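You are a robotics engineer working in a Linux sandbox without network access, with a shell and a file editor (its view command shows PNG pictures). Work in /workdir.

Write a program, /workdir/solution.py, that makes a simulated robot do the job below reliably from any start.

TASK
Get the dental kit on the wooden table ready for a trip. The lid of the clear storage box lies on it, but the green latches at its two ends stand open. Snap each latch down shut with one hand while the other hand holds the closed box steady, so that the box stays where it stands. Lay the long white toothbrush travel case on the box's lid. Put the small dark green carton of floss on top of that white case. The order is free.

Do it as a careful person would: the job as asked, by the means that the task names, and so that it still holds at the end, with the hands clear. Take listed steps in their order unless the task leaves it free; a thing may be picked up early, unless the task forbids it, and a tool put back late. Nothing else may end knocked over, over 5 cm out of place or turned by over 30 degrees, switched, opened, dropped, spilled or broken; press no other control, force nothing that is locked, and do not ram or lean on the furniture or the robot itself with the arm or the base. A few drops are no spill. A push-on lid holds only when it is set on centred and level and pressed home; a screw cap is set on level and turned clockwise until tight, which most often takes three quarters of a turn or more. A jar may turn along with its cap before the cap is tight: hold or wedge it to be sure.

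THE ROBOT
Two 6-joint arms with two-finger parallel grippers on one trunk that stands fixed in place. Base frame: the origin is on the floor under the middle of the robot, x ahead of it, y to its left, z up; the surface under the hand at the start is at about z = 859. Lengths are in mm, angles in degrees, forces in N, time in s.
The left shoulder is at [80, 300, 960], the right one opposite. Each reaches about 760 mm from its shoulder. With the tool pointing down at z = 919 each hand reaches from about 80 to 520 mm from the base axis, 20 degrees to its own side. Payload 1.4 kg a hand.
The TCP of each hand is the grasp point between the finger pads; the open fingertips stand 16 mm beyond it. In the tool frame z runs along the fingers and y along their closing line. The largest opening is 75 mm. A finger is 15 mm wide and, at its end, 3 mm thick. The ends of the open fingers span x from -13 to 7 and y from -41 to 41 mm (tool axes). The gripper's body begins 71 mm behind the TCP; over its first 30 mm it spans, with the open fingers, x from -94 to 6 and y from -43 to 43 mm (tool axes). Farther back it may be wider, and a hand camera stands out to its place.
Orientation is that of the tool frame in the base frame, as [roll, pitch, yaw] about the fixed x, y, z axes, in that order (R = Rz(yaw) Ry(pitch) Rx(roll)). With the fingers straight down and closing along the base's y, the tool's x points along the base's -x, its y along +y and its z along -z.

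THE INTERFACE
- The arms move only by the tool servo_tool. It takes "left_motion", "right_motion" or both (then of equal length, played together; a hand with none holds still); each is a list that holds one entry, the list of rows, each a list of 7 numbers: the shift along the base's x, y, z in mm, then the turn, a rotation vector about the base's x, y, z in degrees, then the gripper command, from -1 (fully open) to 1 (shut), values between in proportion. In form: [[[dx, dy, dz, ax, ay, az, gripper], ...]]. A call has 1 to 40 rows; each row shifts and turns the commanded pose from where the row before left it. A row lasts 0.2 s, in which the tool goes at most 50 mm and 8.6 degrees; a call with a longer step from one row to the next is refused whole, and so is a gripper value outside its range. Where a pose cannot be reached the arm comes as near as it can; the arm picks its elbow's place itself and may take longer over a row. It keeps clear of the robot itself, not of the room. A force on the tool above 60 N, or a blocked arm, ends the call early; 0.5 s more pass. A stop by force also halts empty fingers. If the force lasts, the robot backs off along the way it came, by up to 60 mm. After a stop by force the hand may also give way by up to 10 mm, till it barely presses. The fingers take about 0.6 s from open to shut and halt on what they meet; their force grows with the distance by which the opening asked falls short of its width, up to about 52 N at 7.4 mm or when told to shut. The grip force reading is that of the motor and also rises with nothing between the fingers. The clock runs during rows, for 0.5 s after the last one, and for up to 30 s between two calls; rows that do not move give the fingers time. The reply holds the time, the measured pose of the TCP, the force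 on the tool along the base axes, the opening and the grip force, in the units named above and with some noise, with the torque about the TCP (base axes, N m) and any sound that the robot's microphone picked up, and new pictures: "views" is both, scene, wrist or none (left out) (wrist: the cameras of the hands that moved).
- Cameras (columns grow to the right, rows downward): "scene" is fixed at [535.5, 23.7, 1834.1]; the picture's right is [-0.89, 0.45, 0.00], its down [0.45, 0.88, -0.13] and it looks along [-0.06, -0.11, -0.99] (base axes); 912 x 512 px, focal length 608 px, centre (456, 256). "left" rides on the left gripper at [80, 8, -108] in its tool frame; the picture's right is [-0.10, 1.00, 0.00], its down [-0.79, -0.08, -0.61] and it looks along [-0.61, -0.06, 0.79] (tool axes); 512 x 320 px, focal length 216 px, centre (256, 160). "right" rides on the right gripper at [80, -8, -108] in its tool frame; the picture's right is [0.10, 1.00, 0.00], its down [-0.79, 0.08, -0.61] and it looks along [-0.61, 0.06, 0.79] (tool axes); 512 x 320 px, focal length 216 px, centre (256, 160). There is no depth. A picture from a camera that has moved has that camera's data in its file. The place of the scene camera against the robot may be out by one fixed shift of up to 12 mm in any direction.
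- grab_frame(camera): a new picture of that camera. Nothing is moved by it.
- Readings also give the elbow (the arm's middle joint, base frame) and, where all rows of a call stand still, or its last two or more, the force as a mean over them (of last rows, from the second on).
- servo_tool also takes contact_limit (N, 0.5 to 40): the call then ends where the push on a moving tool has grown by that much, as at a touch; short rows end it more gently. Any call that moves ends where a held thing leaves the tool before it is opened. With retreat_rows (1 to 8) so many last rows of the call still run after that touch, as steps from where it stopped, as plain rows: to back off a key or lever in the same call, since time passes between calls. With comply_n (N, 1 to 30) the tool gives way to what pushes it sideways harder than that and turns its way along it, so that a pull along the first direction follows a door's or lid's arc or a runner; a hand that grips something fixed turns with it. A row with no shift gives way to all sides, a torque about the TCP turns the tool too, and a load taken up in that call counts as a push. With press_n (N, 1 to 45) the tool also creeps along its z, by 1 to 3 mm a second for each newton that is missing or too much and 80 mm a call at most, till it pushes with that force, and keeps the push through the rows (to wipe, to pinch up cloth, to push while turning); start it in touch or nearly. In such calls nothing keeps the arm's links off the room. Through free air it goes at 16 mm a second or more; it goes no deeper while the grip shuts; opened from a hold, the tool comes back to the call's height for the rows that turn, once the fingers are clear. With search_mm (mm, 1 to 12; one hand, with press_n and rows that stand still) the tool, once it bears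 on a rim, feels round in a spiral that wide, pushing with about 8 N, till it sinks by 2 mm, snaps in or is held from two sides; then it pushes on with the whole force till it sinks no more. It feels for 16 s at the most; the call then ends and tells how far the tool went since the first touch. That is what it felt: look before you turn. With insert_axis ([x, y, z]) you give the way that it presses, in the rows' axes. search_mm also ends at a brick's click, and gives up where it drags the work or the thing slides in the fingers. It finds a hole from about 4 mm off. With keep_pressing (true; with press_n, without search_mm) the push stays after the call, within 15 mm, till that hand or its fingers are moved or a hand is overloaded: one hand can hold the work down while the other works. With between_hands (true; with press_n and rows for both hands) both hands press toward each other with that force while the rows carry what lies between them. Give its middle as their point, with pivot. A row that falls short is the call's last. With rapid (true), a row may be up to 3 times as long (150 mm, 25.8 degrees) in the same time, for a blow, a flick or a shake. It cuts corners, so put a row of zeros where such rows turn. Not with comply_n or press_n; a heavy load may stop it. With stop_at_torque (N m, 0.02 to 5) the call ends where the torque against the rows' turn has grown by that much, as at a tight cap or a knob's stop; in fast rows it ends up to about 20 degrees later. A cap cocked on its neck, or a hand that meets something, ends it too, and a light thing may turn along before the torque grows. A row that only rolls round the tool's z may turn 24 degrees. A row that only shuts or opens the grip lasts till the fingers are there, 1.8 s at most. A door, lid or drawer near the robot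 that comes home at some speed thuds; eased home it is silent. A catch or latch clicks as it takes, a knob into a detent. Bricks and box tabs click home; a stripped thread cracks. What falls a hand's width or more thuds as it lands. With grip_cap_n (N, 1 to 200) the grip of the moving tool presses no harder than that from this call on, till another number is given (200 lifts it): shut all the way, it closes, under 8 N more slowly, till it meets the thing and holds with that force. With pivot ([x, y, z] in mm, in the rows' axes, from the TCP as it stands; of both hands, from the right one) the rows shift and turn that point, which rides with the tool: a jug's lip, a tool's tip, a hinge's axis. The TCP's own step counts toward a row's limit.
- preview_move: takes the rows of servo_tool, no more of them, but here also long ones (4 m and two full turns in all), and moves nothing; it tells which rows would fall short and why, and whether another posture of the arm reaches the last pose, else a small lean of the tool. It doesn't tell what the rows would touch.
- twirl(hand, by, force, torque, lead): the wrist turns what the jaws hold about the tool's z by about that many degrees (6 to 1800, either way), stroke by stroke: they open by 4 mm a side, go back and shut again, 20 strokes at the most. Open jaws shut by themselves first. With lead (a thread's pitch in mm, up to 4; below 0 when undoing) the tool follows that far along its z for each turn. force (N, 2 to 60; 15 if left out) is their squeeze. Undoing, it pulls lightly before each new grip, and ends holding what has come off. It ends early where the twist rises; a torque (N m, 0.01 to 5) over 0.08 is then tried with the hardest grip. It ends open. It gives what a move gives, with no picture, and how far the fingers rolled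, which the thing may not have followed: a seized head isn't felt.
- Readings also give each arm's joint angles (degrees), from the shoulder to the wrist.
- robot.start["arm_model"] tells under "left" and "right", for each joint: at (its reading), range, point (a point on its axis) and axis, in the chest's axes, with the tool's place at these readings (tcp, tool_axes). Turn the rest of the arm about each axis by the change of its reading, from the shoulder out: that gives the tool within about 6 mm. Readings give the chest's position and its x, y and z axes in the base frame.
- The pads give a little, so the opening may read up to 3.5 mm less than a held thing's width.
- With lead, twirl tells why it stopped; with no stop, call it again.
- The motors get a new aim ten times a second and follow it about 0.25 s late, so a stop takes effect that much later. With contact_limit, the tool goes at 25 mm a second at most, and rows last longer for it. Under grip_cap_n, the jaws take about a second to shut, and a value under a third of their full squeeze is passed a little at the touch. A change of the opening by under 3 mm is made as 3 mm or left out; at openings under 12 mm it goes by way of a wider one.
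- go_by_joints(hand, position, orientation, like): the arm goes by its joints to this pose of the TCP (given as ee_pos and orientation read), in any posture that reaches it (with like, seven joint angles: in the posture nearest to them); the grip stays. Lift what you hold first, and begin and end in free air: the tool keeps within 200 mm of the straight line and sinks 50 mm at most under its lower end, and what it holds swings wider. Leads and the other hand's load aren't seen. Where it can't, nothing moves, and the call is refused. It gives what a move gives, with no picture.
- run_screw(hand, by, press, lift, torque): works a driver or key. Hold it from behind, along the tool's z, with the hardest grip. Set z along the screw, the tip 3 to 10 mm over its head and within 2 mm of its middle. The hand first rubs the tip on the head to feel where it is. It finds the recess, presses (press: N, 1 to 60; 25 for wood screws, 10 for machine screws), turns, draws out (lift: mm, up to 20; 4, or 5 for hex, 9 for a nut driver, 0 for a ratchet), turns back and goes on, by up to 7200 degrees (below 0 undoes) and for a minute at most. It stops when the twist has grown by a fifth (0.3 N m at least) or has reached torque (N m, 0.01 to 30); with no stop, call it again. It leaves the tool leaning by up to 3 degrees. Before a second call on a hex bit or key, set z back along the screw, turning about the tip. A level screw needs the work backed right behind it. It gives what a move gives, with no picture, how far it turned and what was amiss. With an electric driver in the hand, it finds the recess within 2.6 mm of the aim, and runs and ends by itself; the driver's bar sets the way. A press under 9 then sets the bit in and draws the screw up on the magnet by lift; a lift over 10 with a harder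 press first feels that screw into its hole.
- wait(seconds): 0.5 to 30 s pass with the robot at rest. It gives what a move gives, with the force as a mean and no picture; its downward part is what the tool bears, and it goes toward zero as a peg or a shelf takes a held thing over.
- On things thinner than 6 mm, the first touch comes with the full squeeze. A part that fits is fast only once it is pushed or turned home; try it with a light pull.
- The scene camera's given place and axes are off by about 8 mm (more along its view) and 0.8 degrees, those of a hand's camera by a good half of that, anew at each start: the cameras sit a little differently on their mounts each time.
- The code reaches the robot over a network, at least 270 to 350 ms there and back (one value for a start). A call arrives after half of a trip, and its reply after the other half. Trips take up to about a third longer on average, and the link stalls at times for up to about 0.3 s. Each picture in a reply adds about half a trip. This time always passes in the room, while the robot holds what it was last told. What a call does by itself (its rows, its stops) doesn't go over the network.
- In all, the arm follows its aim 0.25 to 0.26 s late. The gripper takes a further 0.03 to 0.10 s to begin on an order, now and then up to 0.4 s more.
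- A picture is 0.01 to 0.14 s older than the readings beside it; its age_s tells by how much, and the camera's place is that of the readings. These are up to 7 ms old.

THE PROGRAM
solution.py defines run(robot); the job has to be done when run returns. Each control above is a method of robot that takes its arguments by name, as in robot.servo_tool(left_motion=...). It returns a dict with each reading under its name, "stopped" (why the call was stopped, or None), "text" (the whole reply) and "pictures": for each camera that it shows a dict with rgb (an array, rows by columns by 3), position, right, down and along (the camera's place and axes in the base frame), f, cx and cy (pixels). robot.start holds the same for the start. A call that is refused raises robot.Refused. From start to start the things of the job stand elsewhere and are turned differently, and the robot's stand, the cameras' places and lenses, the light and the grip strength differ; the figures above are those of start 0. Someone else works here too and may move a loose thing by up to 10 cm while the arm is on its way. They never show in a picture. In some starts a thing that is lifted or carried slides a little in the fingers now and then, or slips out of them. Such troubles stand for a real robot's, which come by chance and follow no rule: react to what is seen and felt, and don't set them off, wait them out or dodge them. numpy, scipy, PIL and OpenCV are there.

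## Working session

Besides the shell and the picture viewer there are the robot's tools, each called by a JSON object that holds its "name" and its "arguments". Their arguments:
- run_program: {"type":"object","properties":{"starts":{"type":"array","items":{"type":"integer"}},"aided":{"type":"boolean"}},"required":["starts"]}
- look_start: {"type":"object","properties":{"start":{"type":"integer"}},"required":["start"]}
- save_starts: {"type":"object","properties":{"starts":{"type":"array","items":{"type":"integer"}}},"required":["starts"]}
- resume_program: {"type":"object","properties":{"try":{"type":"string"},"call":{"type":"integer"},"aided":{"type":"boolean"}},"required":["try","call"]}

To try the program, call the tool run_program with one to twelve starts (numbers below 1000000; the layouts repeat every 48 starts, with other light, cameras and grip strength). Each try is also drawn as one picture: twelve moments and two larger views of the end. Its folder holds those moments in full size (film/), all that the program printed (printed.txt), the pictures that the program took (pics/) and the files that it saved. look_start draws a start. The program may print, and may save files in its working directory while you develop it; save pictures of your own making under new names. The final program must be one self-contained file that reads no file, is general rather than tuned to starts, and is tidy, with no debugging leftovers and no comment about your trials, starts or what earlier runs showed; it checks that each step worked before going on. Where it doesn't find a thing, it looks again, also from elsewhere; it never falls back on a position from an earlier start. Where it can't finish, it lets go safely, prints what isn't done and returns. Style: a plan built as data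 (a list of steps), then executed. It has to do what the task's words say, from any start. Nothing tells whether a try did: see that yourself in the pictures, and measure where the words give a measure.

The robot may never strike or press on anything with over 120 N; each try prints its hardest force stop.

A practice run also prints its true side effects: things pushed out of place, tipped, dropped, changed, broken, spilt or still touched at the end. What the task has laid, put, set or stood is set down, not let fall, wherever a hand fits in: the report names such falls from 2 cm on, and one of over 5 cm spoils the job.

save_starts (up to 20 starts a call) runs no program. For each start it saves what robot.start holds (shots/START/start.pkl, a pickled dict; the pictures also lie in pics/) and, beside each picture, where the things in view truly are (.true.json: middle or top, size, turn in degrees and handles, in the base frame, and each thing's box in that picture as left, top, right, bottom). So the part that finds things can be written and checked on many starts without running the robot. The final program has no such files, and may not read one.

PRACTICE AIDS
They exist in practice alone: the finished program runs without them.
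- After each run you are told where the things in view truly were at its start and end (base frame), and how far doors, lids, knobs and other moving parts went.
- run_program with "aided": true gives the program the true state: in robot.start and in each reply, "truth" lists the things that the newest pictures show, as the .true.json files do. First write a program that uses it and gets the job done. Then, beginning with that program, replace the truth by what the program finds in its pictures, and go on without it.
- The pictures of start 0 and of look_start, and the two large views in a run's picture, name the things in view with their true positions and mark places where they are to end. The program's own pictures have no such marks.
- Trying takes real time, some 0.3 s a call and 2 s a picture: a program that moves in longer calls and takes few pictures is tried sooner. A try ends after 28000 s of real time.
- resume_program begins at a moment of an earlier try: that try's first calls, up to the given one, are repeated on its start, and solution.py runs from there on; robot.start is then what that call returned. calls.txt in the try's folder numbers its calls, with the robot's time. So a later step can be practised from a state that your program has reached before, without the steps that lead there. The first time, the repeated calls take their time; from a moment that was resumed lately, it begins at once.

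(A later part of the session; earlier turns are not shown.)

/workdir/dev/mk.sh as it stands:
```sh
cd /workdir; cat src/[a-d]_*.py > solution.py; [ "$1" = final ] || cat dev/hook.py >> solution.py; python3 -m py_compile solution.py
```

{"name": "run_program", "arguments": {"starts": [36,37,38,39,40,41,42,43,44,45,46,47], "aided": false}}

```text
start 36: the program ran to its end; ended at 285 s after 112 calls; force stops 0; side effects: none; picture: runs/072_start36/film.png
truly, at the start (base frame, mm): clear storage box middle [546.0, 10.0, 888.0], turned 105.0 degrees; clear box front latch middle [684.0, 42.0, 935.0], turned to 90.0 degrees (shut 0.0, open 90.0); clear box back latch middle [410.0, -31.0, 935.0], turned to 90.0 degrees (shut 0.0, open 90.0); toothbrush travel case middle [509.0, -247.0, 869.0], turned -101.0 degrees; clear box lid middle [546.0, 10.0, 928.0], turned 105.0 degrees; mint floss pack middle [556.0, 228.0, 863.0], turned 130.0 degrees; guest towel middle [627.0, -483.0, 853.0], its own corners [[374.0, -320.0, 853.0], [361.0, -611.0, 856.0], [863.0, -637.0, 853.0], [875.0, -345.0, 854.0]], 100% lying open; toothbrush middle [542.0, -22.0, 895.0], turned 105.0 degrees; throat lozenges pack middle [706.0, 255.0, 872.0], turned 179.0 degrees; floss picks box middle [507.0, 0.0, 872.0], turned 105.0 degrees; whitening strips box middle [610.0, 43.0, 872.0], turned 105.0 degrees; cotton scarf middle [651.0, 567.0, 853.0], its own corners [[402.0, 826.0, 853.0], [398.0, 330.0, 855.0], [897.0, 311.0, 853.0], [902.0, 808.0, 854.0]], 100% lying open; battery tester button middle [767.0, -199.0, 873.0], slid to -0.0 (shut 0.0, open 2.0); battery tester middle [784.0, -187.0, 864.0], turned -99.0 degrees; rechargeable battery middle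 [766.0, 121.0, 863.0], turned -95.0 degrees; rechargeable battery middle [765.0, 90.0, 863.0], turned -91.0 degrees
truly, at the end (base frame, mm): clear storage box middle [546.0, 10.0, 888.0], turned 105.0 degrees; clear box front latch middle [676.0, 40.0, 916.0], turned to -0.0 degrees (shut 0.0, open 90.0); clear box back latch middle [419.0, -29.0, 916.0], turned to -0.0 degrees (shut 0.0, open 90.0); toothbrush travel case middle [541.0, 8.0, 950.0], turned -72.0 degrees; clear box lid middle [546.0, 10.0, 928.0], turned 105.0 degrees; mint floss pack middle [541.0, 8.0, 977.0], turned 179.0 degrees; guest towel middle [627.0, -483.0, 853.0], its own corners [[374.0, -320.0, 853.0], [361.0, -611.0, 856.0], [863.0, -637.0, 853.0], [875.0, -345.0, 854.0]], 100% lying open
truly, parts that move: clear box front latch turns from 0 (shut) to 90 (open) degrees: 90 at the start, -0 to 90 on the way, -0 at the end; clear box back latch turns from 0 (shut) to 90 (open) degrees: 90 at the start, -0 to 90 on the way, -0 at the end; battery tester button slides from 0 (shut) to 2 (open) mm: -0 at the start, -0 to -0 on the way, -0 at the end

start 37: the program ran to its end; ended at 282 s after 112 calls; force stops 0; side effects: none; picture: runs/072_start37/film.png
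truly, at the start (base frame, mm): clear storage box middle [545.0, -79.0, 887.0], turned -108.0 degrees; clear box front latch middle [411.0, -31.0, 934.0], turned to 90.0 degrees (shut 0.0, open 90.0); clear box back latch middle [681.0, -118.0, 934.0], turned to 90.0 degrees (shut 0.0, open 90.0); toothbrush travel case middle [460.0, -286.0, 868.0], turned -121.0 degrees; clear box lid middle [545.0, -79.0, 928.0], turned -108.0 degrees; mint floss pack middle [522.0, 134.0, 862.0], turned -155.0 degrees; throat lozenges pack middle [591.0, 155.0, 873.0], turned 178.0 degrees; whitening strips box middle [473.0, -72.0, 871.0], turned -108.0 degrees; cotton scarf middle [647.0, 499.0, 853.0], its own corners [[402.0, 762.0, 853.0], [392.0, 265.0, 855.0], [891.0, 241.0, 853.0], [901.0, 738.0, 853.0]], 100% lying open; floss picks box middle [583.0, -91.0, 871.0], turned -108.0 degrees; toothbrush middle [565.0, -54.0, 895.0], turned -108.0 degrees; guest towel middle [612.0, -549.0, 853.0], its own corners [[361.0, -384.0, 853.0], [345.0, -675.0, 856.0], [846.0, -706.0, 853.0], [862.0, -415.0, 854.0]], 100% lying open; rechargeable battery middle [757.0, 53.0, 863.0], turned -96.0 degrees
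truly, at the end (base frame, mm): clear storage box middle [542.0, -78.0, 887.0], turned -108.0 degrees; clear box front latch middle [417.0, -31.0, 916.0], turned to -0.0 degrees (shut 0.0, open 90.0); clear box back latch middle [670.0, -115.0, 916.0], turned to -0.0 degrees (shut 0.0, open 90.0); toothbrush travel case middle [532.0, -66.0, 950.0], turned -104.0 degrees; clear box lid middle [542.0, -78.0, 928.0], turned -108.0 degrees; mint floss pack middle [530.0, -68.0, 976.0], turned 155.0 degrees; guest towel middle [612.0, -549.0, 853.0], its own corners [[361.0, -384.0, 853.0], [345.0, -675.0, 856.0], [846.0, -706.0, 853.0], [862.0, -415.0, 854.0]], 100% lying open; whitening strips box middle [471.0, -70.0, 871.0], turned -108.0 degrees; cotton scarf middle [647.0, 499.0, 853.0], its own corners [[402.0, 762.0, 853.0], [392.0, 265.0, 855.0], [891.0, 241.0, 853.0], [901.0, 738.0, 853.0]], 100% lying open; throat lozenges pack middle [591.0, 155.0, 873.0], turned 178.0 degrees
truly, parts that move: clear box front latch turns from 0 (shut) to 90 (open) degrees: 90 at the start, -0 to 90 on the way, -0 at the end; clear box back latch turns from 0 (shut) to 90 (open) degrees: 90 at the start, -0 to 90 on the way, -0 at the end; battery tester button slides from 0 (shut) to 2 (open) mm: -0 at the start, -0 to -0 on the way, -0 at the end

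start 38: the program ran to its end; ended at 268 s after 106 calls; force stops 0; side effects: none; picture: runs/072_start38/film.png
truly, at the start (base frame, mm): clear storage box middle [530.0, 157.0, 902.0], turned 115.0 degrees; clear box front latch middle [660.0, 213.0, 949.0], turned to 90.0 degrees (shut 0.0, open 90.0); clear box back latch middle [404.0, 92.0, 949.0], turned to 90.0 degrees (shut 0.0, open 90.0); toothbrush travel case middle [518.0, -107.0, 884.0], turned -114.0 degrees; clear box lid middle [530.0, 157.0, 943.0], turned 115.0 degrees; mint floss pack middle [484.0, 320.0, 876.0], turned 50.0 degrees; floss picks box middle [494.0, 140.0, 886.0], turned 115.0 degrees; whitening strips box middle [587.0, 201.0, 886.0], turned 115.0 degrees; toothbrush middle [532.0, 125.0, 910.0], turned 115.0 degrees; throat lozenges pack middle [631.0, 357.0, 887.0], turned -175.0 degrees; rechargeable battery middle [756.0, 235.0, 878.0], turned -89.0 degrees; rechargeable battery middle [758.0, 204.0, 878.0], turned -85.0 degrees; guest towel middle [683.0, -380.0, 868.0], its own corners [[413.0, -245.0, 868.0], [432.0, -536.0, 870.0], [933.0, -508.0, 868.0], [915.0, -216.0, 869.0]], 100% lying open; rechargeable battery middle [761.0, 173.0, 878.0], turned -81.0 degrees; battery dish middle [762.0, 158.0, 876.0], turned -85.0 degrees; rechargeable battery middle [763.0, 143.0, 878.0], turned -89.0 degrees
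truly, at the end (base frame, mm): clear storage box middle [530.0, 157.0, 902.0], turned 116.0 degrees; clear box front latch middle [653.0, 210.0, 930.0], turned to -0.0 degrees (shut 0.0, open 90.0); clear box back latch middle [413.0, 95.0, 930.0], turned to -0.0 degrees (shut 0.0, open 90.0); toothbrush travel case middle [527.0, 146.0, 965.0], turned -55.0 degrees; clear box lid middle [530.0, 157.0, 943.0], turned 116.0 degrees; mint floss pack middle [514.0, 136.0, 991.0], turned -5.0 degrees; floss picks box middle [494.0, 140.0, 886.0], turned 116.0 degrees; throat lozenges pack middle [631.0, 357.0, 887.0], turned -175.0 degrees; whitening strips box middle [587.0, 201.0, 886.0], turned 116.0 degrees; guest towel middle [683.0, -380.0, 868.0], its own corners [[413.0, -245.0, 868.0], [432.0, -536.0, 870.0], [933.0, -508.0, 868.0], [915.0, -216.0, 869.0]], 100% lying open
truly, parts that move: clear box front latch turns from 0 (shut) to 90 (open) degrees: 90 at the start, -0 to 90 on the way, -0 at the end; clear box back latch turns from 0 (shut) to 90 (open) degrees: 90 at the start, -0 to 90 on the way, -0 at the end; battery tester button slides from 0 (shut) to 2 (open) mm: -0 at the start, -0 to -0 on the way, -0 at the end

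start 39: the program ran to its end; ended at 287 s after 110 calls; force stops 0; side effects: none; picture: runs/072_start39/film.png
truly, at the start (base frame, mm): clear storage box middle [581.0, 3.0, 886.0], turned -173.0 degrees; clear box front latch middle [569.0, 144.0, 934.0], turned to 90.0 degrees (shut 0.0, open 90.0); clear box back latch middle [604.0, -137.0, 934.0], turned to 90.0 degrees (shut 0.0, open 90.0); toothbrush travel case middle [723.0, -242.0, 868.0], turned 88.0 degrees; clear box lid middle [581.0, 3.0, 927.0], turned -173.0 degrees; mint floss pack middle [531.0, 220.0, 861.0], turned -41.0 degrees; whitening strips box middle [558.0, 71.0, 870.0], turned -173.0 degrees; throat lozenges pack middle [677.0, 209.0, 873.0], turned -178.0 degrees; floss picks box middle [586.0, -37.0, 870.0], turned -173.0 degrees; toothbrush middle [612.0, -5.0, 894.0], turned -173.0 degrees; cotton scarf middle [742.0, 522.0, 852.0], its own corners [[480.0, 768.0, 852.0], [502.0, 271.0, 854.0], [1002.0, 280.0, 852.0], [980.0, 776.0, 852.0]], 100% lying open; guest towel middle [775.0, -527.0, 852.0], its own corners [[513.0, -378.0, 852.0], [516.0, -670.0, 855.0], [1018.0, -668.0, 852.0], [1016.0, -377.0, 853.0]], 100% lying open
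truly, at the end (base frame, mm): clear storage box middle [581.0, 2.0, 886.0], turned -173.0 degrees; clear box front latch middle [571.0, 134.0, 915.0], turned to -0.0 degrees (shut 0.0, open 90.0); clear box back latch middle [601.0, -130.0, 915.0], turned to -0.0 degrees (shut 0.0, open 90.0); toothbrush travel case middle [573.0, 5.0, 949.0], turned 164.0 degrees; clear box lid middle [581.0, 2.0, 927.0], turned -173.0 degrees; mint floss pack middle [568.0, 8.0, 976.0], turned -56.0 degrees
truly, parts that move: clear box front latch turns from 0 (shut) to 90 (open) degrees: 90 at the start, -0 to 90 on the way, -0 at the end; clear box back latch turns from 0 (shut) to 90 (open) degrees: 90 at the start, -0 to 90 on the way, -0 at the end; battery tester button slides from 0 (shut) to 2 (open) mm: -0 at the start, -0 to -0 on the way, -0 at the end

start 40: the program ran to its end; ended at 301 s after 111 calls; force stops 0; side effects: none; picture: runs/072_start40/film.png
truly, at the start (base frame, mm): clear storage box middle [482.0, -54.0, 888.0], turned 107.0 degrees; clear box front latch middle [619.0, -18.0, 935.0], turned to 90.0 degrees (shut 0.0, open 90.0); clear box back latch middle [348.0, -100.0, 935.0], turned to 90.0 degrees (shut 0.0, open 90.0); toothbrush travel case middle [511.0, -293.0, 869.0], turned 97.0 degrees; clear box lid middle [482.0, -54.0, 929.0], turned 107.0 degrees; mint floss pack middle [418.0, 138.0, 863.0], turned 79.0 degrees; toothbrush middle [479.0, -87.0, 896.0], turned 107.0 degrees; throat lozenges pack middle [561.0, 146.0, 874.0], turned 174.0 degrees; floss picks box middle [443.0, -66.0, 872.0], turned 107.0 degrees; guest towel middle [536.0, -532.0, 854.0], its own corners [[297.0, -350.0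, 854.0], [261.0, -639.0, 857.0], [759.0, -705.0, 854.0], [795.0, -415.0, 855.0]], 100% lying open; battery tester button middle [698.0, -261.0, 873.0], slid to -0.0 (shut 0.0, open 2.0); whitening strips box middle [544.0, -20.0, 872.0], turned 107.0 degrees; battery tester middle [716.0, -250.0, 864.0], turned -104.0 degrees; cotton scarf middle [644.0, 511.0, 854.0], its own corners [[417.0, 790.0, 854.0], [373.0, 296.0, 856.0], [869.0, 237.0, 854.0], [913.0, 732.0, 854.0]], 100% lying open; rechargeable battery middle [707.0, -96.0, 864.0], turned -92.0 degrees; rechargeable battery middle [710.0, -65.0, 864.0], turned -96.0 degrees
truly, at the end (base frame, mm): clear storage box middle [481.0, -53.0, 888.0], turned 107.0 degrees; clear box front latch middle [610.0, -19.0, 917.0], turned to -0.0 degrees (shut 0.0, open 90.0); clear box back latch middle [355.0, -97.0, 917.0], turned to -0.0 degrees (shut 0.0, open 90.0); toothbrush travel case middle [478.0, -58.0, 950.0], turned 108.0 degrees; clear box lid middle [481.0, -53.0, 929.0], turned 107.0 degrees; mint floss pack middle [477.0, -56.0, 976.0], turned -162.0 degrees; guest towel middle [536.0, -532.0, 854.0], its own corners [[297.0, -350.0, 854.0], [261.0, -639.0, 857.0], [759.0, -705.0, 854.0], [795.0, -415.0, 855.0]], 100% lying open; toothbrush middle [478.0, -85.0, 896.0], turned 107.0 degrees; floss picks box middle [443.0, -65.0, 872.0], turned 107.0 degrees; throat lozenges pack middle [561.0, 146.0, 874.0], turned 174.0 degrees; cotton scarf middle [644.0, 511.0, 854.0], its own corners [[417.0, 790.0, 854.0], [373.0, 296.0, 856.0], [869.0, 237.0, 854.0], [913.0, 732.0, 854.0]], 100% lying open
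truly, parts that move: clear box front latch turns from 0 (shut) to 90 (open) degrees: 90 at the start, -0 to 90 on the way, -0 at the end; clear box back latch turns from 0 (shut) to 90 (open) degrees: 90 at the start, -0 to 90 on the way, -0 at the end; battery tester button slides from 0 (shut) to 2 (open) mm: -0 at the start, -0 to -0 on the way, -0 at the end

start 41: the program ran to its end; ended at 305 s after 116 calls; force stops 0; side effects: none; picture: runs/072_start41/film.png
truly, at the start (base frame, mm): clear storage box middle [519.0, 76.0, 901.0], turned -108.0 degrees; clear box front latch middle [386.0, 125.0, 948.0], turned to 90.0 degrees (shut 0.0, open 90.0); clear box back latch middle [655.0, 36.0, 948.0], turned to 90.0 degrees (shut 0.0, open 90.0); toothbrush travel case middle [503.0, -173.0, 882.0], turned -89.0 degrees; clear box lid middle [519.0, 76.0, 941.0], turned -108.0 degrees; mint floss pack middle [495.0, 321.0, 875.0], turned 24.0 degrees; throat lozenges pack middle [603.0, 290.0, 885.0], turned -178.0 degrees; whitening strips box middle [448.0, 83.0, 885.0], turned -108.0 degrees; toothbrush middle [540.0, 100.0, 908.0], turned -108.0 degrees; floss picks box middle [557.0, 63.0, 885.0], turned -108.0 degrees; guest towel middle [678.0, -402.0, 866.0], its own corners [[415.0, -256.0, 866.0], [422.0, -548.0, 869.0], [923.0, -540.0, 866.0], [917.0, -248.0, 867.0]], 100% lying open; rechargeable battery middle [776.0, 209.0, 876.0], turned -92.0 degrees; rechargeable battery middle [778.0, 178.0, 876.0], turned -88.0 degrees; rechargeable battery middle [779.0, 147.0, 876.0], turned -84.0 degrees; battery dish middle [780.0, 131.0, 875.0], turned -88.0 degrees; cotton scarf middle [632.0, 646.0, 866.0], its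 own corners [[367.0, 889.0, 866.0], [395.0, 393.0, 868.0], [895.0, 408.0, 866.0], [867.0, 904.0, 867.0]], 100% lying open
truly, at the end (base frame, mm): clear storage box middle [519.0, 74.0, 901.0], turned -108.0 degrees; clear box front latch middle [394.0, 120.0, 929.0], turned to -0.0 degrees (shut 0.0, open 90.0); clear box back latch middle [647.0, 37.0, 929.0], turned to -0.0 degrees (shut 0.0, open 90.0); toothbrush travel case middle [512.0, 74.0, 963.0], turned -83.0 degrees; clear box lid middle [519.0, 74.0, 941.0], turned -108.0 degrees; mint floss pack middle [508.0, 73.0, 989.0], turned -1.0 degrees; throat lozenges pack middle [603.0, 290.0, 885.0], turned -178.0 degrees; whitening strips box middle [448.0, 82.0, 885.0], turned -108.0 degrees; toothbrush middle [540.0, 99.0, 908.0], turned -108.0 degrees; guest towel middle [678.0, -402.0, 866.0], its own corners [[415.0, -256.0, 866.0], [422.0, -548.0, 869.0], [923.0, -540.0, 866.0], [917.0, -248.0, 867.0]], 100% lying open
truly, parts that move: clear box front latch turns from 0 (shut) to 90 (open) degrees: 90 at the start, -0 to 90 on the way, -0 at the end; clear box back latch turns from 0 (shut) to 90 (open) degrees: 90 at the start, -0 to 90 on the way, -0 at the end; battery tester button slides from 0 (shut) to 2 (open) mm: -0 at the start, -0 to -0 on the way, -0 at the end

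start 42: the program ran to its end; ended at 353 s after 131 calls; force stops 0; side effects: none; picture: runs/072_start42/film.png
truly, at the start (base frame, mm): clear storage box middle [619.0, 191.0, 892.0], turned -175.0 degrees; clear box front latch middle [611.0, 333.0, 939.0], turned to 90.0 degrees (shut 0.0, open 90.0); clear box back latch middle [638.0, 51.0, 939.0], turned to 90.0 degrees (shut 0.0, open 90.0); toothbrush travel case middle [649.0, -17.0, 873.0], turned 95.0 degrees; clear box lid middle [619.0, 191.0, 933.0], turned -175.0 degrees; mint floss pack middle [499.0, 264.0, 866.0], turned 84.0 degrees; whitening strips box middle [598.0, 259.0, 876.0], turned -175.0 degrees; throat lozenges pack middle [598.0, 358.0, 877.0], turned -175.0 degrees; floss picks box middle [623.0, 151.0, 876.0], turned -175.0 degrees; toothbrush middle [650.0, 182.0, 899.0], turned -175.0 degrees; guest towel middle [683.0, -376.0, 857.0], its own corners [[412.0, -244.0, 858.0], [434.0, -535.0, 860.0], [935.0, -501.0, 858.0], [913.0, -210.0, 858.0]], 100% lying open; rechargeable battery middle [749.0, 239.0, 868.0], turned -89.0 degrees; rechargeable battery middle [752.0, 209.0, 868.0], turned -85.0 degrees; rechargeable battery middle [755.0, 178.0, 868.0], turned -81.0 degrees; battery dish middle [757.0, 162.0, 866.0], turned -85.0 degrees; rechargeable battery middle [758.0, 147.0, 868.0], turned -89.0 degrees
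truly, at the end (base frame, mm): clear storage box middle [619.0, 179.0, 892.0], turned -176.0 degrees; clear box front latch middle [613.0, 312.0, 920.0], turned to -0.0 degrees (shut 0.0, open 90.0); clear box back latch middle [634.0, 47.0, 920.0], turned to -0.0 degrees (shut 0.0, open 90.0); toothbrush travel case middle [584.0, 164.0, 955.0], turned 131.0 degrees; clear box lid middle [619.0, 179.0, 933.0], turned -176.0 degrees; mint floss pack middle [583.0, 159.0, 981.0], turned 55.0 degrees; throat lozenges pack middle [598.0, 358.0, 877.0], turned -175.0 degrees; whitening strips box middle [598.0, 248.0, 876.0], turned -176.0 degrees
truly, parts that move: clear box front latch turns from 0 (shut) to 90 (open) degrees: 90 at the start, -0 to 90 on the way, -0 at the end; clear box back latch turns from 0 (shut) to 90 (open) degrees: 90 at the start, -0 to 90 on the way, -0 at the end; battery tester button slides from 0 (shut) to 2 (open) mm: -0 at the start, -0 to -0 on the way, -0 at the end

start 43: the program ran to its end; ended at 293 s after 113 calls; force stops 0; side effects: none; picture: runs/072_start43/film.png
truly, at the start (base frame, mm): clear storage box middle [559.0, 87.0, 902.0], turned 117.0 degrees; clear box front latch middle [687.0, 147.0, 950.0], turned to 90.0 degrees (shut 0.0, open 90.0); clear box back latch middle [435.0, 18.0, 950.0], turned to 90.0 degrees (shut 0.0, open 90.0); toothbrush travel case middle [534.0, -129.0, 884.0], turned -79.0 degrees; clear box lid middle [559.0, 87.0, 943.0], turned 117.0 degrees; mint floss pack middle [538.0, 296.0, 877.0], turned 126.0 degrees; floss picks box middle [524.0, 69.0, 886.0], turned 117.0 degrees; guest towel middle [705.0, -396.0, 868.0], its own corners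 [[436.0, -260.0, 868.0], [454.0, -551.0, 871.0], [955.0, -525.0, 868.0], [938.0, -233.0, 869.0]], 100% lying open; whitening strips box middle [615.0, 132.0, 886.0], turned 117.0 degrees; toothbrush middle [562.0, 55.0, 910.0], turned 117.0 degrees; throat lozenges pack middle [697.0, 345.0, 889.0], turned -175.0 degrees
truly, at the end (base frame, mm): clear storage box middle [559.0, 88.0, 902.0], turned 118.0 degrees; clear box front latch middle [679.0, 145.0, 931.0], turned to -0.0 degrees (shut 0.0, open 90.0); clear box back latch middle [443.0, 22.0, 931.0], turned to -0.0 degrees (shut 0.0, open 90.0); toothbrush travel case middle [552.0, 84.0, 965.0], turned -58.0 degrees; clear box lid middle [559.0, 88.0, 943.0], turned 118.0 degrees; mint floss pack middle [554.0, 84.0, 991.0], turned -169.0 degrees; floss picks box middle [523.0, 70.0, 886.0], turned 118.0 degrees
truly, parts that move: clear box front latch turns from 0 (shut) to 90 (open) degrees: 90 at the start, -0 to 90 on the way, -0 at the end; clear box back latch turns from 0 (shut) to 90 (open) degrees: 90 at the start, -0 to 90 on the way, -0 at the end; battery tester button slides from 0 (shut) to 2 (open) mm: -0 at the start, -0 to -0 on the way, -0 at the end

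start 44: the program ran to its end; ended at 444 s after 170 calls; force stops 0; side effects: kit box was pushed out of place; picture: runs/072_start44/film.png
truly, at the start (base frame, mm): clear storage box middle [486.0, -89.0, 891.0], turned 96.0 degrees; clear box front latch middle [627.0, -79.0, 938.0], turned to 90.0 degrees (shut 0.0, open 90.0); clear box back latch middle [346.0, -109.0, 938.0], turned to 90.0 degrees (shut 0.0, open 90.0); toothbrush travel case middle [535.0, -262.0, 873.0], turned -92.0 degrees; clear box lid middle [486.0, -89.0, 932.0], turned 96.0 degrees; mint floss pack middle [411.0, 115.0, 865.0], turned -20.0 degrees; toothbrush middle [477.0, -120.0, 899.0], turned 96.0 degrees; floss picks box middle [446.0, -93.0, 875.0], turned 96.0 degrees; throat lozenges pack middle [624.0, 155.0, 877.0], turned 175.0 degrees; whitening strips box middle [554.0, -67.0, 875.0], turned 96.0 degrees; cotton scarf middle [635.0, 465.0, 856.0], its own corners [[405.0, 741.0, 857.0], [367.0, 246.0, 858.0], [864.0, 194.0, 857.0], [902.0, 689.0, 857.0]], 100% lying open; battery tester button middle [700.0, -306.0, 876.0], slid to -0.0 (shut 0.0, open 2.0); guest towel middle [542.0, -580.0, 857.0], its own corners [[300.0, -400.0, 857.0], [268.0, -690.0, 859.0], [767.0, -749.0, 857.0], [799.0, -459.0, 858.0]], 100% lying open; battery tester middle [718.0, -295.0, 867.0], turned -103.0 degrees; rechargeable battery middle [706.0, -141.0, 867.0], turned -91.0 degrees; rechargeable battery middle [709.0, -110.0, 867.0], turned -95.0 degrees
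truly, at the end (base frame, mm): clear storage box middle [484.0, -145.0, 891.0], turned 33.0 degrees; clear box front latch middle [552.0, -259.0, 919.0], turned to -0.0 degrees (shut 0.0, open 90.0); clear box back latch middle [407.0, -36.0, 919.0], turned to -0.0 degrees (shut 0.0, open 90.0); toothbrush travel case middle [465.0, -139.0, 954.0], turned -138.0 degrees; clear box lid middle [484.0, -145.0, 932.0], turned 33.0 degrees; mint floss pack middle [464.0, -137.0, 981.0], turned -47.0 degrees; toothbrush middle [448.0, -152.0, 899.0], turned 31.0 degrees; guest towel middle [542.0, -580.0, 857.0], its own corners [[300.0, -400.0, 857.0], [268.0, -690.0, 859.0], [767.0, -749.0, 857.0], [799.0, -459.0, 858.0]], 100% lying open; whitening strips box middle [529.0, -199.0, 875.0], turned 31.0 degrees; floss picks box middle [459.0, -112.0, 875.0], turned 31.0 degrees; cotton scarf middle [635.0, 465.0, 856.0], its own corners [[405.0, 741.0, 857.0], [367.0, 246.0, 858.0], [864.0, 194.0, 857.0], [902.0, 689.0, 857.0]], 100% lying open
truly, parts that move: clear box front latch turns from 0 (shut) to 90 (open) degrees: 90 at the start, -0 to 90 on the way, -0 at the end; clear box back latch turns from 0 (shut) to 90 (open) degrees: 90 at the start, -0 to 90 on the way, -0 at the end; battery tester button slides from 0 (shut) to 2 (open) mm: -0 at the start, -0 to -0 on the way, -0 at the end

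start 45: the program ran to its end; ended at 288 s after 115 calls; force stops 0; side effects: none; picture: runs/072_start45/film.png
truly, at the start (base frame, mm): clear storage box middle [530.0, 79.0, 887.0], turned 107.0 degrees; clear box front latch middle [667.0, 114.0, 935.0], turned to 90.0 degrees (shut 0.0, open 90.0); clear box back latch middle [396.0, 33.0, 935.0], turned to 90.0 degrees (shut 0.0, open 90.0); toothbrush travel case middle [565.0, -182.0, 869.0], turned 61.0 degrees; clear box lid middle [530.0, 79.0, 928.0], turned 107.0 degrees; mint floss pack middle [440.0, 271.0, 862.0], turned 175.0 degrees; throat lozenges pack middle [538.0, 253.0, 873.0], turned -175.0 degrees; floss picks box middle [492.0, 67.0, 871.0], turned 107.0 degrees; whitening strips box middle [593.0, 113.0, 871.0], turned 107.0 degrees; toothbrush middle [527.0, 46.0, 895.0], turned 107.0 degrees; cotton scarf middle [608.0, 571.0, 853.0], its own corners [[332.0, 801.0, 853.0], [383.0, 307.0, 855.0], [881.0, 345.0, 853.0], [831.0, 839.0, 853.0]], 100% lying open; guest towel middle [703.0, -474.0, 853.0], its own corners [[433.0, -341.0, 853.0], [453.0, -631.0, 856.0], [954.0, -601.0, 853.0], [934.0, -310.0, 854.0]], 100% lying open; rechargeable battery middle [772.0, 141.0, 863.0], turned -89.0 degrees; rechargeable battery middle [775.0, 110.0, 863.0], turned -85.0 degrees; battery tester button middle [809.0, -176.0, 872.0], slid to -0.0 (shut 0.0, open 2.0); rechargeable battery middle [778.0, 79.0, 863.0], turned -81.0 degrees
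truly, at the end (base frame, mm): clear storage box middle [529.0, 79.0, 887.0], turned 107.0 degrees; clear box front latch middle [658.0, 113.0, 916.0], turned to -0.0 degrees (shut 0.0, open 90.0); clear box back latch middle [404.0, 35.0, 916.0], turned to -0.0 degrees (shut 0.0, open 90.0); toothbrush travel case middle [526.0, 70.0, 950.0], turned 114.0 degrees; clear box lid middle [529.0, 79.0, 928.0], turned 107.0 degrees; mint floss pack middle [527.0, 69.0, 977.0], turned -172.0 degrees; throat lozenges pack middle [538.0, 253.0, 873.0], turned -175.0 degrees; cotton scarf middle [608.0, 571.0, 853.0], its own corners [[332.0, 801.0, 853.0], [383.0, 307.0, 855.0], [881.0, 345.0, 853.0], [831.0, 839.0, 853.0]], 100% lying open; floss picks box middle [491.0, 67.0, 871.0], turned 107.0 degrees
truly, parts that move: clear box front latch turns from 0 (shut) to 90 (open) degrees: 90 at the start, -0 to 90 on the way, -0 at the end; clear box back latch turns from 0 (shut) to 90 (open) degrees: 90 at the start, -0 to 90 on the way, -0 at the end; battery tester button slides from 0 (shut) to 2 (open) mm: -0 at the start, -0 to -0 on the way, -0 at the end

start 46: the program ran to its end; ended at 307 s after 120 calls; force stops 0; side effects: none; picture: runs/072_start46/film.png
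truly, at the start (base frame, mm): clear storage box middle [482.0, 43.0, 886.0], turned 133.0 degrees; clear box front latch middle [590.0, 136.0, 933.0], turned to 90.0 degrees (shut 0.0, open 90.0); clear box back latch middle [381.0, -56.0, 933.0], turned to 90.0 degrees (shut 0.0, open 90.0); toothbrush travel case middle [481.0, -169.0, 867.0], turned -76.0 degrees; clear box lid middle [482.0, 43.0, 927.0], turned 133.0 degrees; mint floss pack middle [418.0, 212.0, 861.0], turned 179.0 degrees; throat lozenges pack middle [580.0, 256.0, 872.0], turned -176.0 degrees; whitening strips box middle [524.0, 102.0, 870.0], turned 133.0 degrees; floss picks box middle [453.0, 16.0, 870.0], turned 133.0 degrees; guest towel middle [679.0, -413.0, 852.0], its own corners [[410.0, -277.0, 852.0], [427.0, -568.0, 854.0], [929.0, -543.0, 852.0], [912.0, -251.0, 853.0]], 100% lying open; toothbrush middle [494.0, 13.0, 894.0], turned 133.0 degrees; rechargeable battery middle [755.0, 201.0, 862.0], turned -90.0 degrees; rechargeable battery middle [757.0, 170.0, 862.0], turned -86.0 degrees; cotton scarf middle [595.0, 633.0, 851.0], its own corners [[322.0, 866.0, 852.0], [368.0, 371.0, 853.0], [866.0, 404.0, 852.0], [820.0, 898.0, 852.0]], 100% lying open; rechargeable battery middle [760.0, 139.0, 862.0], turned -82.0 degrees; battery dish middle [761.0, 123.0, 860.0], turned -86.0 degrees
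truly, at the end (base frame, mm): clear storage box middle [482.0, 43.0, 886.0], turned 133.0 degrees; clear box front latch middle [583.0, 129.0, 914.0], turned to -0.0 degrees (shut 0.0, open 90.0); clear box back latch middle [388.0, -51.0, 914.0], turned to -0.0 degrees (shut 0.0, open 90.0); toothbrush travel case middle [486.0, 40.0, 949.0], turned -47.0 degrees; clear box lid middle [482.0, 43.0, 927.0], turned 133.0 degrees; mint floss pack middle [489.0, 40.0, 975.0], turned -154.0 degrees; throat lozenges pack middle [580.0, 256.0, 872.0], turned -176.0 degrees; whitening strips box middle [524.0, 101.0, 870.0], turned 133.0 degrees; cotton scarf middle [595.0, 633.0, 851.0], its own corners [[322.0, 866.0, 852.0], [368.0, 371.0, 853.0], [866.0, 404.0, 852.0], [820.0, 898.0, 852.0]], 100% lying open
truly, parts that move: clear box front latch turns from 0 (shut) to 90 (open) degrees: 90 at the start, -0 to 90 on the way, -0 at the end; clear box back latch turns from 0 (shut) to 90 (open) degrees: 90 at the start, 0 to 90 on the way, -0 at the end; battery tester button slides from 0 (shut) to 2 (open) mm: -0 at the start, -0 to -0 on the way, -0 at the end

start 47: the program ran to its end; ended at 391 s after 143 calls; force stops 0; side effects: kit box was pushed out of place; picture: runs/072_start47/film.png
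truly, at the start (base frame, mm): clear storage box middle [519.0, 65.0, 903.0], turned -104.0 degrees; clear box front latch middle [383.0, 104.0, 950.0], turned to 90.0 degrees (shut 0.0, open 90.0); clear box back latch middle [658.0, 36.0, 950.0], turned to 90.0 degrees (shut 0.0, open 90.0); toothbrush travel case middle [565.0, -188.0, 884.0], turned 161.0 degrees; clear box lid middle [519.0, 65.0, 944.0], turned -104.0 degrees; mint floss pack middle [462.0, 248.0, 877.0], turned -103.0 degrees; throat lozenges pack middle [539.0, 223.0, 889.0], turned 176.0 degrees; whitening strips box middle [447.0, 68.0, 887.0], turned -104.0 degrees; toothbrush middle [538.0, 91.0, 910.0], turned -104.0 degrees; floss picks box middle [558.0, 55.0, 887.0], turned -104.0 degrees; guest towel middle [586.0, -522.0, 868.0], its own corners [[342.0, -346.0, 869.0], [314.0, -636.0, 871.0], [813.0, -688.0, 869.0], [841.0, -397.0, 869.0]], 100% lying open; cotton scarf middle [665.0, 525.0, 868.0], its own corners [[431.0, 797.0, 869.0], [400.0, 302.0, 870.0], [897.0, 257.0, 869.0], [928.0, 752.0, 869.0]], 100% lying open
truly, at the end (base frame, mm): clear storage box middle [481.0, 103.0, 903.0], turned -120.0 degrees; clear box front latch middle [368.0, 173.0, 931.0], turned to -0.0 degrees (shut 0.0, open 90.0); clear box back latch middle [599.0, 41.0, 931.0], turned to -0.0 degrees (shut 0.0, open 90.0); toothbrush travel case middle [478.0, 99.0, 965.0], turned 92.0 degrees; clear box lid middle [481.0, 103.0, 944.0], turned -120.0 degrees; mint floss pack middle [458.0, 101.0, 991.0], turned 32.0 degrees; whitening strips box middle [421.0, 120.0, 887.0], turned -120.0 degrees; throat lozenges pack middle [539.0, 223.0, 889.0], turned 176.0 degrees; guest towel middle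 [586.0, -522.0, 868.0], its own corners [[342.0, -346.0, 869.0], [314.0, -636.0, 871.0], [813.0, -688.0, 869.0], [841.0, -397.0, 869.0]], 100% lying open; toothbrush middle [515.0, 113.0, 910.0], turned -118.0 degrees; floss picks box middle [526.0, 72.0, 887.0], turned -117.0 degrees
truly, parts that move: clear box front latch turns from 0 (shut) to 90 (open) degrees: 90 at the start, -0 to 90 on the way, -0 at the end; clear box back latch turns from 0 (shut) to 90 (open) degrees: 90 at the start, -0 to 90 on the way, -0 at the end; battery tester button slides from 0 (shut) to 2 (open) mm: -0 at the start, -0 to -0 on the way, -0 at the end
```

View /workdir/runs/072_start44/film.png

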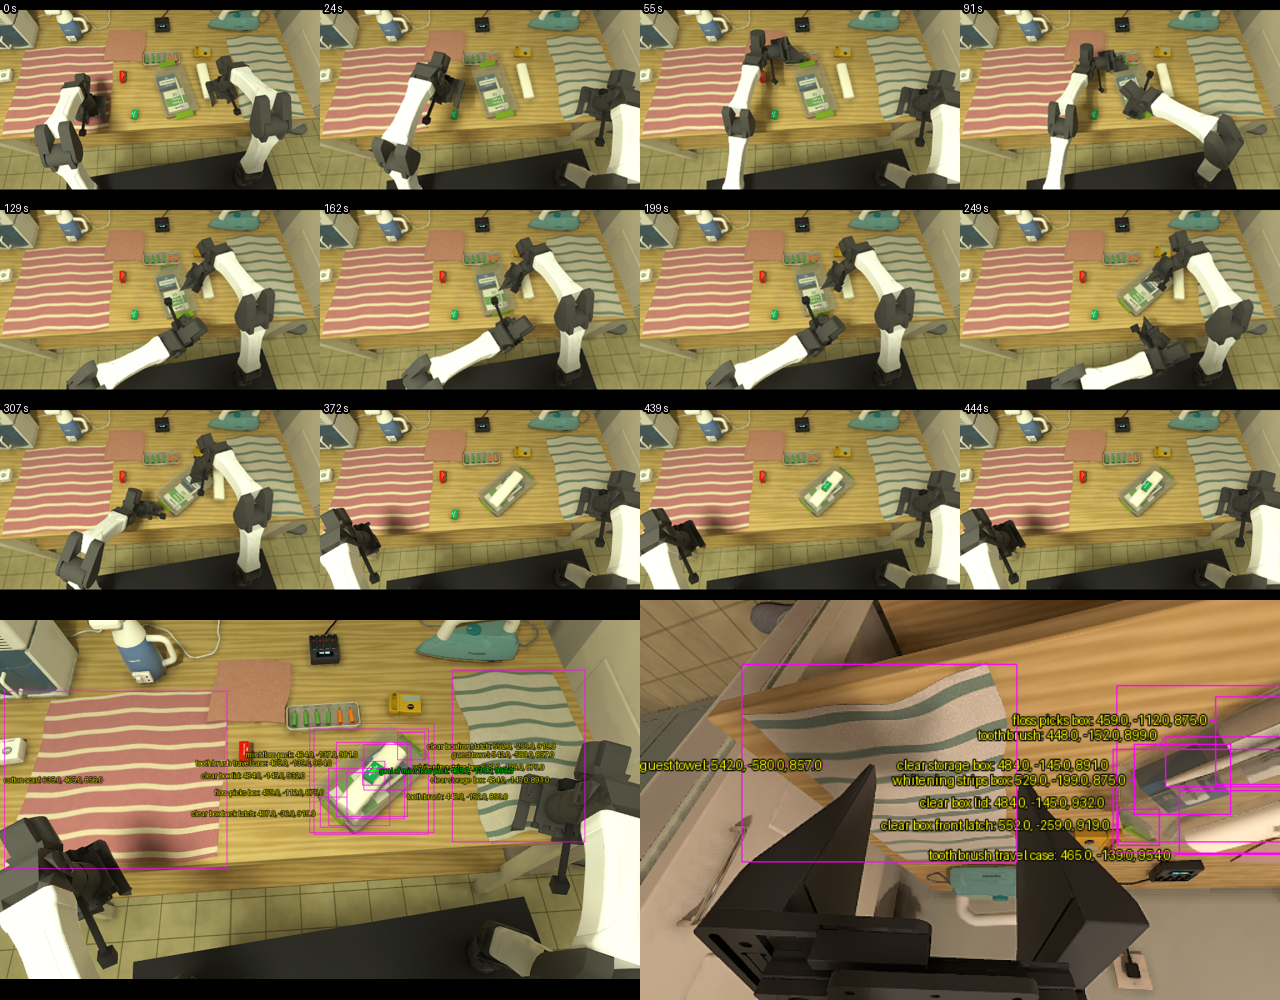

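```bash
cd /workdir/runs/072_start44 && ls . pics film | tr '\n' ' ' | cut -c1-1500; echo; sed -n '20,24p' calls.txt | cut -c1-300; cat printed.txt
```

```text
.: calls.txt film film.png pics printed.txt solution.py  film: 00_0s.png 01_24s.png 02_55s.png 03_91s.png 04_129s.png 05_162s.png 06_199s.png 07_249s.png 08_307s.png 09_372s.png 10_439s.png 11_444s.png  pics: 000_left.json 000_left.png 000_right.json 000_right.png 000_scene.json 000_scene.png 006_scene.json 006_scene.png 009_left.json 009_left.png 011_left.json 011_left.png 016_right.json 016_right.png 018_right.json 018_right.png 024_left.json 024_left.png 029_right.json 029_right.png 031_left.json 031_left.png 055_left.json 055_left.png 058_right.json 058_right.png 061_left.json 061_left.png 085_scene.json 085_scene.png 089_left.json 089_left.png 093_right.json 093_right.png 095_left.json 095_left.png 121_scene.json 121_scene.png 125_left.json 125_left.png 128_right.json 128_right.png 130_left.json 130_left.png 152_right.json 152_right.png 154_right.json 154_right.png 156_right.json 156_right.png 161_scene.json 161_scene.png 163_right.json 163_right.png 166_right.json 166_right.png 172_scene.json 172_scene.png 176_left.json 176_left.png 181_left.json 181_left.png 185_left.json 185_left.png 191_scene.json 191_scene.png 193_left.json 193_left.png 196_left.json 196_left.png 204_scene.json 204_scene.png 205_scene.json 205_scene.png 206_scene.json 206_scene.png 

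20 63.4 s servo_tool
21 64.4 s servo_tool
22 66.6 s servo_tool
23 67.7 s servo_tool
24 70.2 s servo_tool
```

```bash
cd /workdir && cp solution.py dev/final_072.py && cp -r src dev/src_072 && sh dev/mk.sh; ls dev | tr '\n' ' ' | cut -c1-1500
```

```text
a1.py a2.py a3.py a4.py col.py col2.py e1.py e1.txt e2.py e3.py e4.py e5.py e6.py e7.py e8.py ed.py final_072.py fits.pkl fits2.pkl fl.pkl geo.py hook.py lib0.py m0.png m1.png m2.png m3.png m4.png mk.sh mock.py mont.py pu.sh rep.py replay.py show.py src_072 src_before_pinch summ.py summ2.py t1.py t10.py t11.py t110.pkl t110.py t12.py t13.py t14.py t15.py t16.py t17.py t18.py t19.py t2.py t20.py t21.py t22.py t23.py t24.py t25.py t26.py t27.py t28.py t29.py t3.py t30.py t31.py t32.py t33.py t34.py t4.py t40.py t41.py t42.py t43.py t44.py t45.py t46.py t5.py t6.py t60.py t61.py t62.py t63.py t64.py t65.py t7.py t70.py t71.py t72.py t73.py t74.py t75.py t76.py t77.py t78.py t79.py t8.py t80.py t81.py t82.py t83.py t84.py t85.py t86.py t87.py t88.py t89.py t9.py t90.py t91.py t92.py t93.py t94.py t95.py t96.py t97.py t98.py t99.py tips.py tk.py v1.py vis0.py x1.py x2.py x3.py x4.py x5.py z.png 
```

{"name": "run_program", "arguments": {"starts": [44,47,42], "aided": true}}

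```text
start 44: the program ran to its end; ended at 461 s after 174 calls; force stops 0; side effects: none; picture: runs/073_start44/film.png
truly, at the start (base frame, mm): clear storage box middle [486.0, -89.0, 891.0], turned 96.0 degrees; clear box front latch middle [627.0, -79.0, 938.0], turned to 90.0 degrees (shut 0.0, open 90.0); clear box back latch middle [346.0, -109.0, 938.0], turned to 90.0 degrees (shut 0.0, open 90.0); toothbrush travel case middle [535.0, -262.0, 873.0], turned -92.0 degrees; clear box lid middle [486.0, -89.0, 932.0], turned 96.0 degrees; mint floss pack middle [411.0, 115.0, 865.0], turned -20.0 degrees; toothbrush middle [477.0, -120.0, 899.0], turned 96.0 degrees; floss picks box middle [446.0, -93.0, 875.0], turned 96.0 degrees; throat lozenges pack middle [624.0, 155.0, 877.0], turned 175.0 degrees; whitening strips box middle [554.0, -67.0, 875.0], turned 96.0 degrees; cotton scarf middle [635.0, 465.0, 856.0], its own corners [[405.0, 741.0, 857.0], [367.0, 246.0, 858.0], [864.0, 194.0, 857.0], [902.0, 689.0, 857.0]], 100% lying open; battery tester button middle [700.0, -306.0, 876.0], slid to -0.0 (shut 0.0, open 2.0); guest towel middle [542.0, -580.0, 857.0], its own corners [[300.0, -400.0, 857.0], [268.0, -690.0, 859.0], [767.0, -749.0, 857.0], [799.0, -459.0, 858.0]], 100% lying open; battery tester middle [718.0, -295.0, 867.0], turned -103.0 degrees; rechargeable battery middle [706.0, -141.0, 867.0], turned -91.0 degrees; rechargeable battery middle [709.0, -110.0, 867.0], turned -95.0 degrees
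truly, at the end (base frame, mm): clear storage box middle [532.0, -92.0, 891.0], turned 68.0 degrees; clear box front latch middle [653.0, -148.0, 919.0], turned to -0.0 degrees (shut 0.0, open 90.0); clear box back latch middle [407.0, -46.0, 919.0], turned to -0.0 degrees (shut 0.0, open 90.0); toothbrush travel case middle [525.0, -89.0, 954.0], turned -108.0 degrees; clear box lid middle [532.0, -92.0, 932.0], turned 68.0 degrees; mint floss pack middle [523.0, -88.0, 981.0], turned -27.0 degrees; guest towel middle [542.0, -580.0, 857.0], its own corners [[300.0, -400.0, 857.0], [268.0, -690.0, 859.0], [767.0, -749.0, 857.0], [799.0, -459.0, 858.0]], 100% lying open; toothbrush middle [511.0, -116.0, 899.0], turned 68.0 degrees; cotton scarf middle [635.0, 465.0, 856.0], its own corners [[405.0, 741.0, 857.0], [367.0, 246.0, 858.0], [864.0, 194.0, 857.0], [902.0, 689.0, 857.0]], 100% lying open; floss picks box middle [496.0, -78.0, 875.0], turned 68.0 degrees
truly, parts that move: clear box front latch turns from 0 (shut) to 90 (open) degrees: 90 at the start, -0 to 90 on the way, -0 at the end; clear box back latch turns from 0 (shut) to 90 (open) degrees: 90 at the start, -0 to 90 on the way, -0 at the end; battery tester button slides from 0 (shut) to 2 (open) mm: -0 at the start, -0 to -0 on the way, -0 at the end

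start 47: the program ran to its end; ended at 499 s after 193 calls; force stops 0; side effects: kit box was pushed out of place; picture: runs/073_start47/film.png
truly, at the start (base frame, mm): clear storage box middle [519.0, 65.0, 903.0], turned -104.0 degrees; clear box front latch middle [383.0, 104.0, 950.0], turned to 90.0 degrees (shut 0.0, open 90.0); clear box back latch middle [658.0, 36.0, 950.0], turned to 90.0 degrees (shut 0.0, open 90.0); toothbrush travel case middle [565.0, -188.0, 884.0], turned 161.0 degrees; clear box lid middle [519.0, 65.0, 944.0], turned -104.0 degrees; mint floss pack middle [462.0, 248.0, 877.0], turned -103.0 degrees; throat lozenges pack middle [539.0, 223.0, 889.0], turned 176.0 degrees; whitening strips box middle [447.0, 68.0, 887.0], turned -104.0 degrees; toothbrush middle [538.0, 91.0, 910.0], turned -104.0 degrees; floss picks box middle [558.0, 55.0, 887.0], turned -104.0 degrees; guest towel middle [586.0, -522.0, 868.0], its own corners [[342.0, -346.0, 869.0], [314.0, -636.0, 871.0], [813.0, -688.0, 869.0], [841.0, -397.0, 869.0]], 100% lying open; cotton scarf middle [665.0, 525.0, 868.0], its own corners [[431.0, 797.0, 869.0], [400.0, 302.0, 870.0], [897.0, 257.0, 869.0], [928.0, 752.0, 869.0]], 100% lying open
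truly, at the end (base frame, mm): clear storage box middle [409.0, 76.0, 903.0], turned -91.0 degrees; clear box front latch middle [276.0, 84.0, 931.0], turned to -0.0 degrees (shut 0.0, open 90.0); clear box back latch middle [543.0, 79.0, 931.0], turned to -0.0 degrees (shut 0.0, open 90.0); toothbrush travel case middle [406.0, 84.0, 965.0], turned 88.0 degrees; clear box lid middle [409.0, 76.0, 944.0], turned -91.0 degrees; mint floss pack middle [399.0, 88.0, 991.0], turned -12.0 degrees; throat lozenges pack middle [539.0, 223.0, 889.0], turned 176.0 degrees; toothbrush middle [433.0, 105.0, 910.0], turned -92.0 degrees; whitening strips box middle [353.0, 64.0, 887.0], turned -92.0 degrees; guest towel middle [586.0, -522.0, 868.0], its own corners [[342.0, -346.0, 869.0], [314.0, -636.0, 871.0], [813.0, -688.0, 869.0], [841.0, -397.0, 869.0]], 100% lying open; floss picks box middle [465.0, 74.0, 887.0], turned -92.0 degrees
truly, parts that move: clear box front latch turns from 0 (shut) to 90 (open) degrees: 90 at the start, -0 to 90 on the way, -0 at the end; clear box back latch turns from 0 (shut) to 90 (open) degrees: 90 at the start, 0 to 90 on the way, -0 at the end; battery tester button slides from 0 (shut) to 2 (open) mm: -0 at the start, -0 to -0 on the way, -0 at the end

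start 42: the program ran to its end; ended at 310 s after 119 calls; force stops 0; side effects: none; picture: runs/073_start42/film.png
truly, at the start (base frame, mm): clear storage box middle [619.0, 191.0, 892.0], turned -175.0 degrees; clear box front latch middle [611.0, 333.0, 939.0], turned to 90.0 degrees (shut 0.0, open 90.0); clear box back latch middle [638.0, 51.0, 939.0], turned to 90.0 degrees (shut 0.0, open 90.0); toothbrush travel case middle [649.0, -17.0, 873.0], turned 95.0 degrees; clear box lid middle [619.0, 191.0, 933.0], turned -175.0 degrees; mint floss pack middle [499.0, 264.0, 866.0], turned 84.0 degrees; whitening strips box middle [598.0, 259.0, 876.0], turned -175.0 degrees; throat lozenges pack middle [598.0, 358.0, 877.0], turned -175.0 degrees; floss picks box middle [623.0, 151.0, 876.0], turned -175.0 degrees; toothbrush middle [650.0, 182.0, 899.0], turned -175.0 degrees; guest towel middle [683.0, -376.0, 857.0], its own corners [[412.0, -244.0, 858.0], [434.0, -535.0, 860.0], [935.0, -501.0, 858.0], [913.0, -210.0, 858.0]], 100% lying open; rechargeable battery middle [749.0, 239.0, 868.0], turned -89.0 degrees; rechargeable battery middle [752.0, 209.0, 868.0], turned -85.0 degrees; rechargeable battery middle [755.0, 178.0, 868.0], turned -81.0 degrees; battery dish middle [757.0, 162.0, 866.0], turned -85.0 degrees; rechargeable battery middle [758.0, 147.0, 868.0], turned -89.0 degrees
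truly, at the end (base frame, mm): clear storage box middle [620.0, 182.0, 892.0], turned -176.0 degrees; clear box front latch middle [615.0, 315.0, 920.0], turned to -0.0 degrees (shut 0.0, open 90.0); clear box back latch middle [635.0, 50.0, 920.0], turned to -0.0 degrees (shut 0.0, open 90.0); toothbrush travel case middle [592.0, 160.0, 955.0], turned 16.0 degrees; clear box lid middle [620.0, 182.0, 933.0], turned -176.0 degrees; mint floss pack middle [590.0, 162.0, 981.0], turned 96.0 degrees; throat lozenges pack middle [598.0, 358.0, 877.0], turned -175.0 degrees; whitening strips box middle [600.0, 251.0, 876.0], turned -176.0 degrees; cotton scarf middle [583.0, 668.0, 857.0], its own corners [[306.0, 897.0, 858.0], [359.0, 403.0, 859.0], [857.0, 444.0, 858.0], [803.0, 937.0, 858.0]], 100% lying open
truly, parts that move: clear box front latch turns from 0 (shut) to 90 (open) degrees: 90 at the start, -0 to 90 on the way, -0 at the end; clear box back latch turns from 0 (shut) to 90 (open) degrees: 90 at the start, -0 to 90 on the way, -0 at the end; battery tester button slides from 0 (shut) to 2 (open) mm: -0 at the start, -0 to -0 on the way, -0 at the end
```

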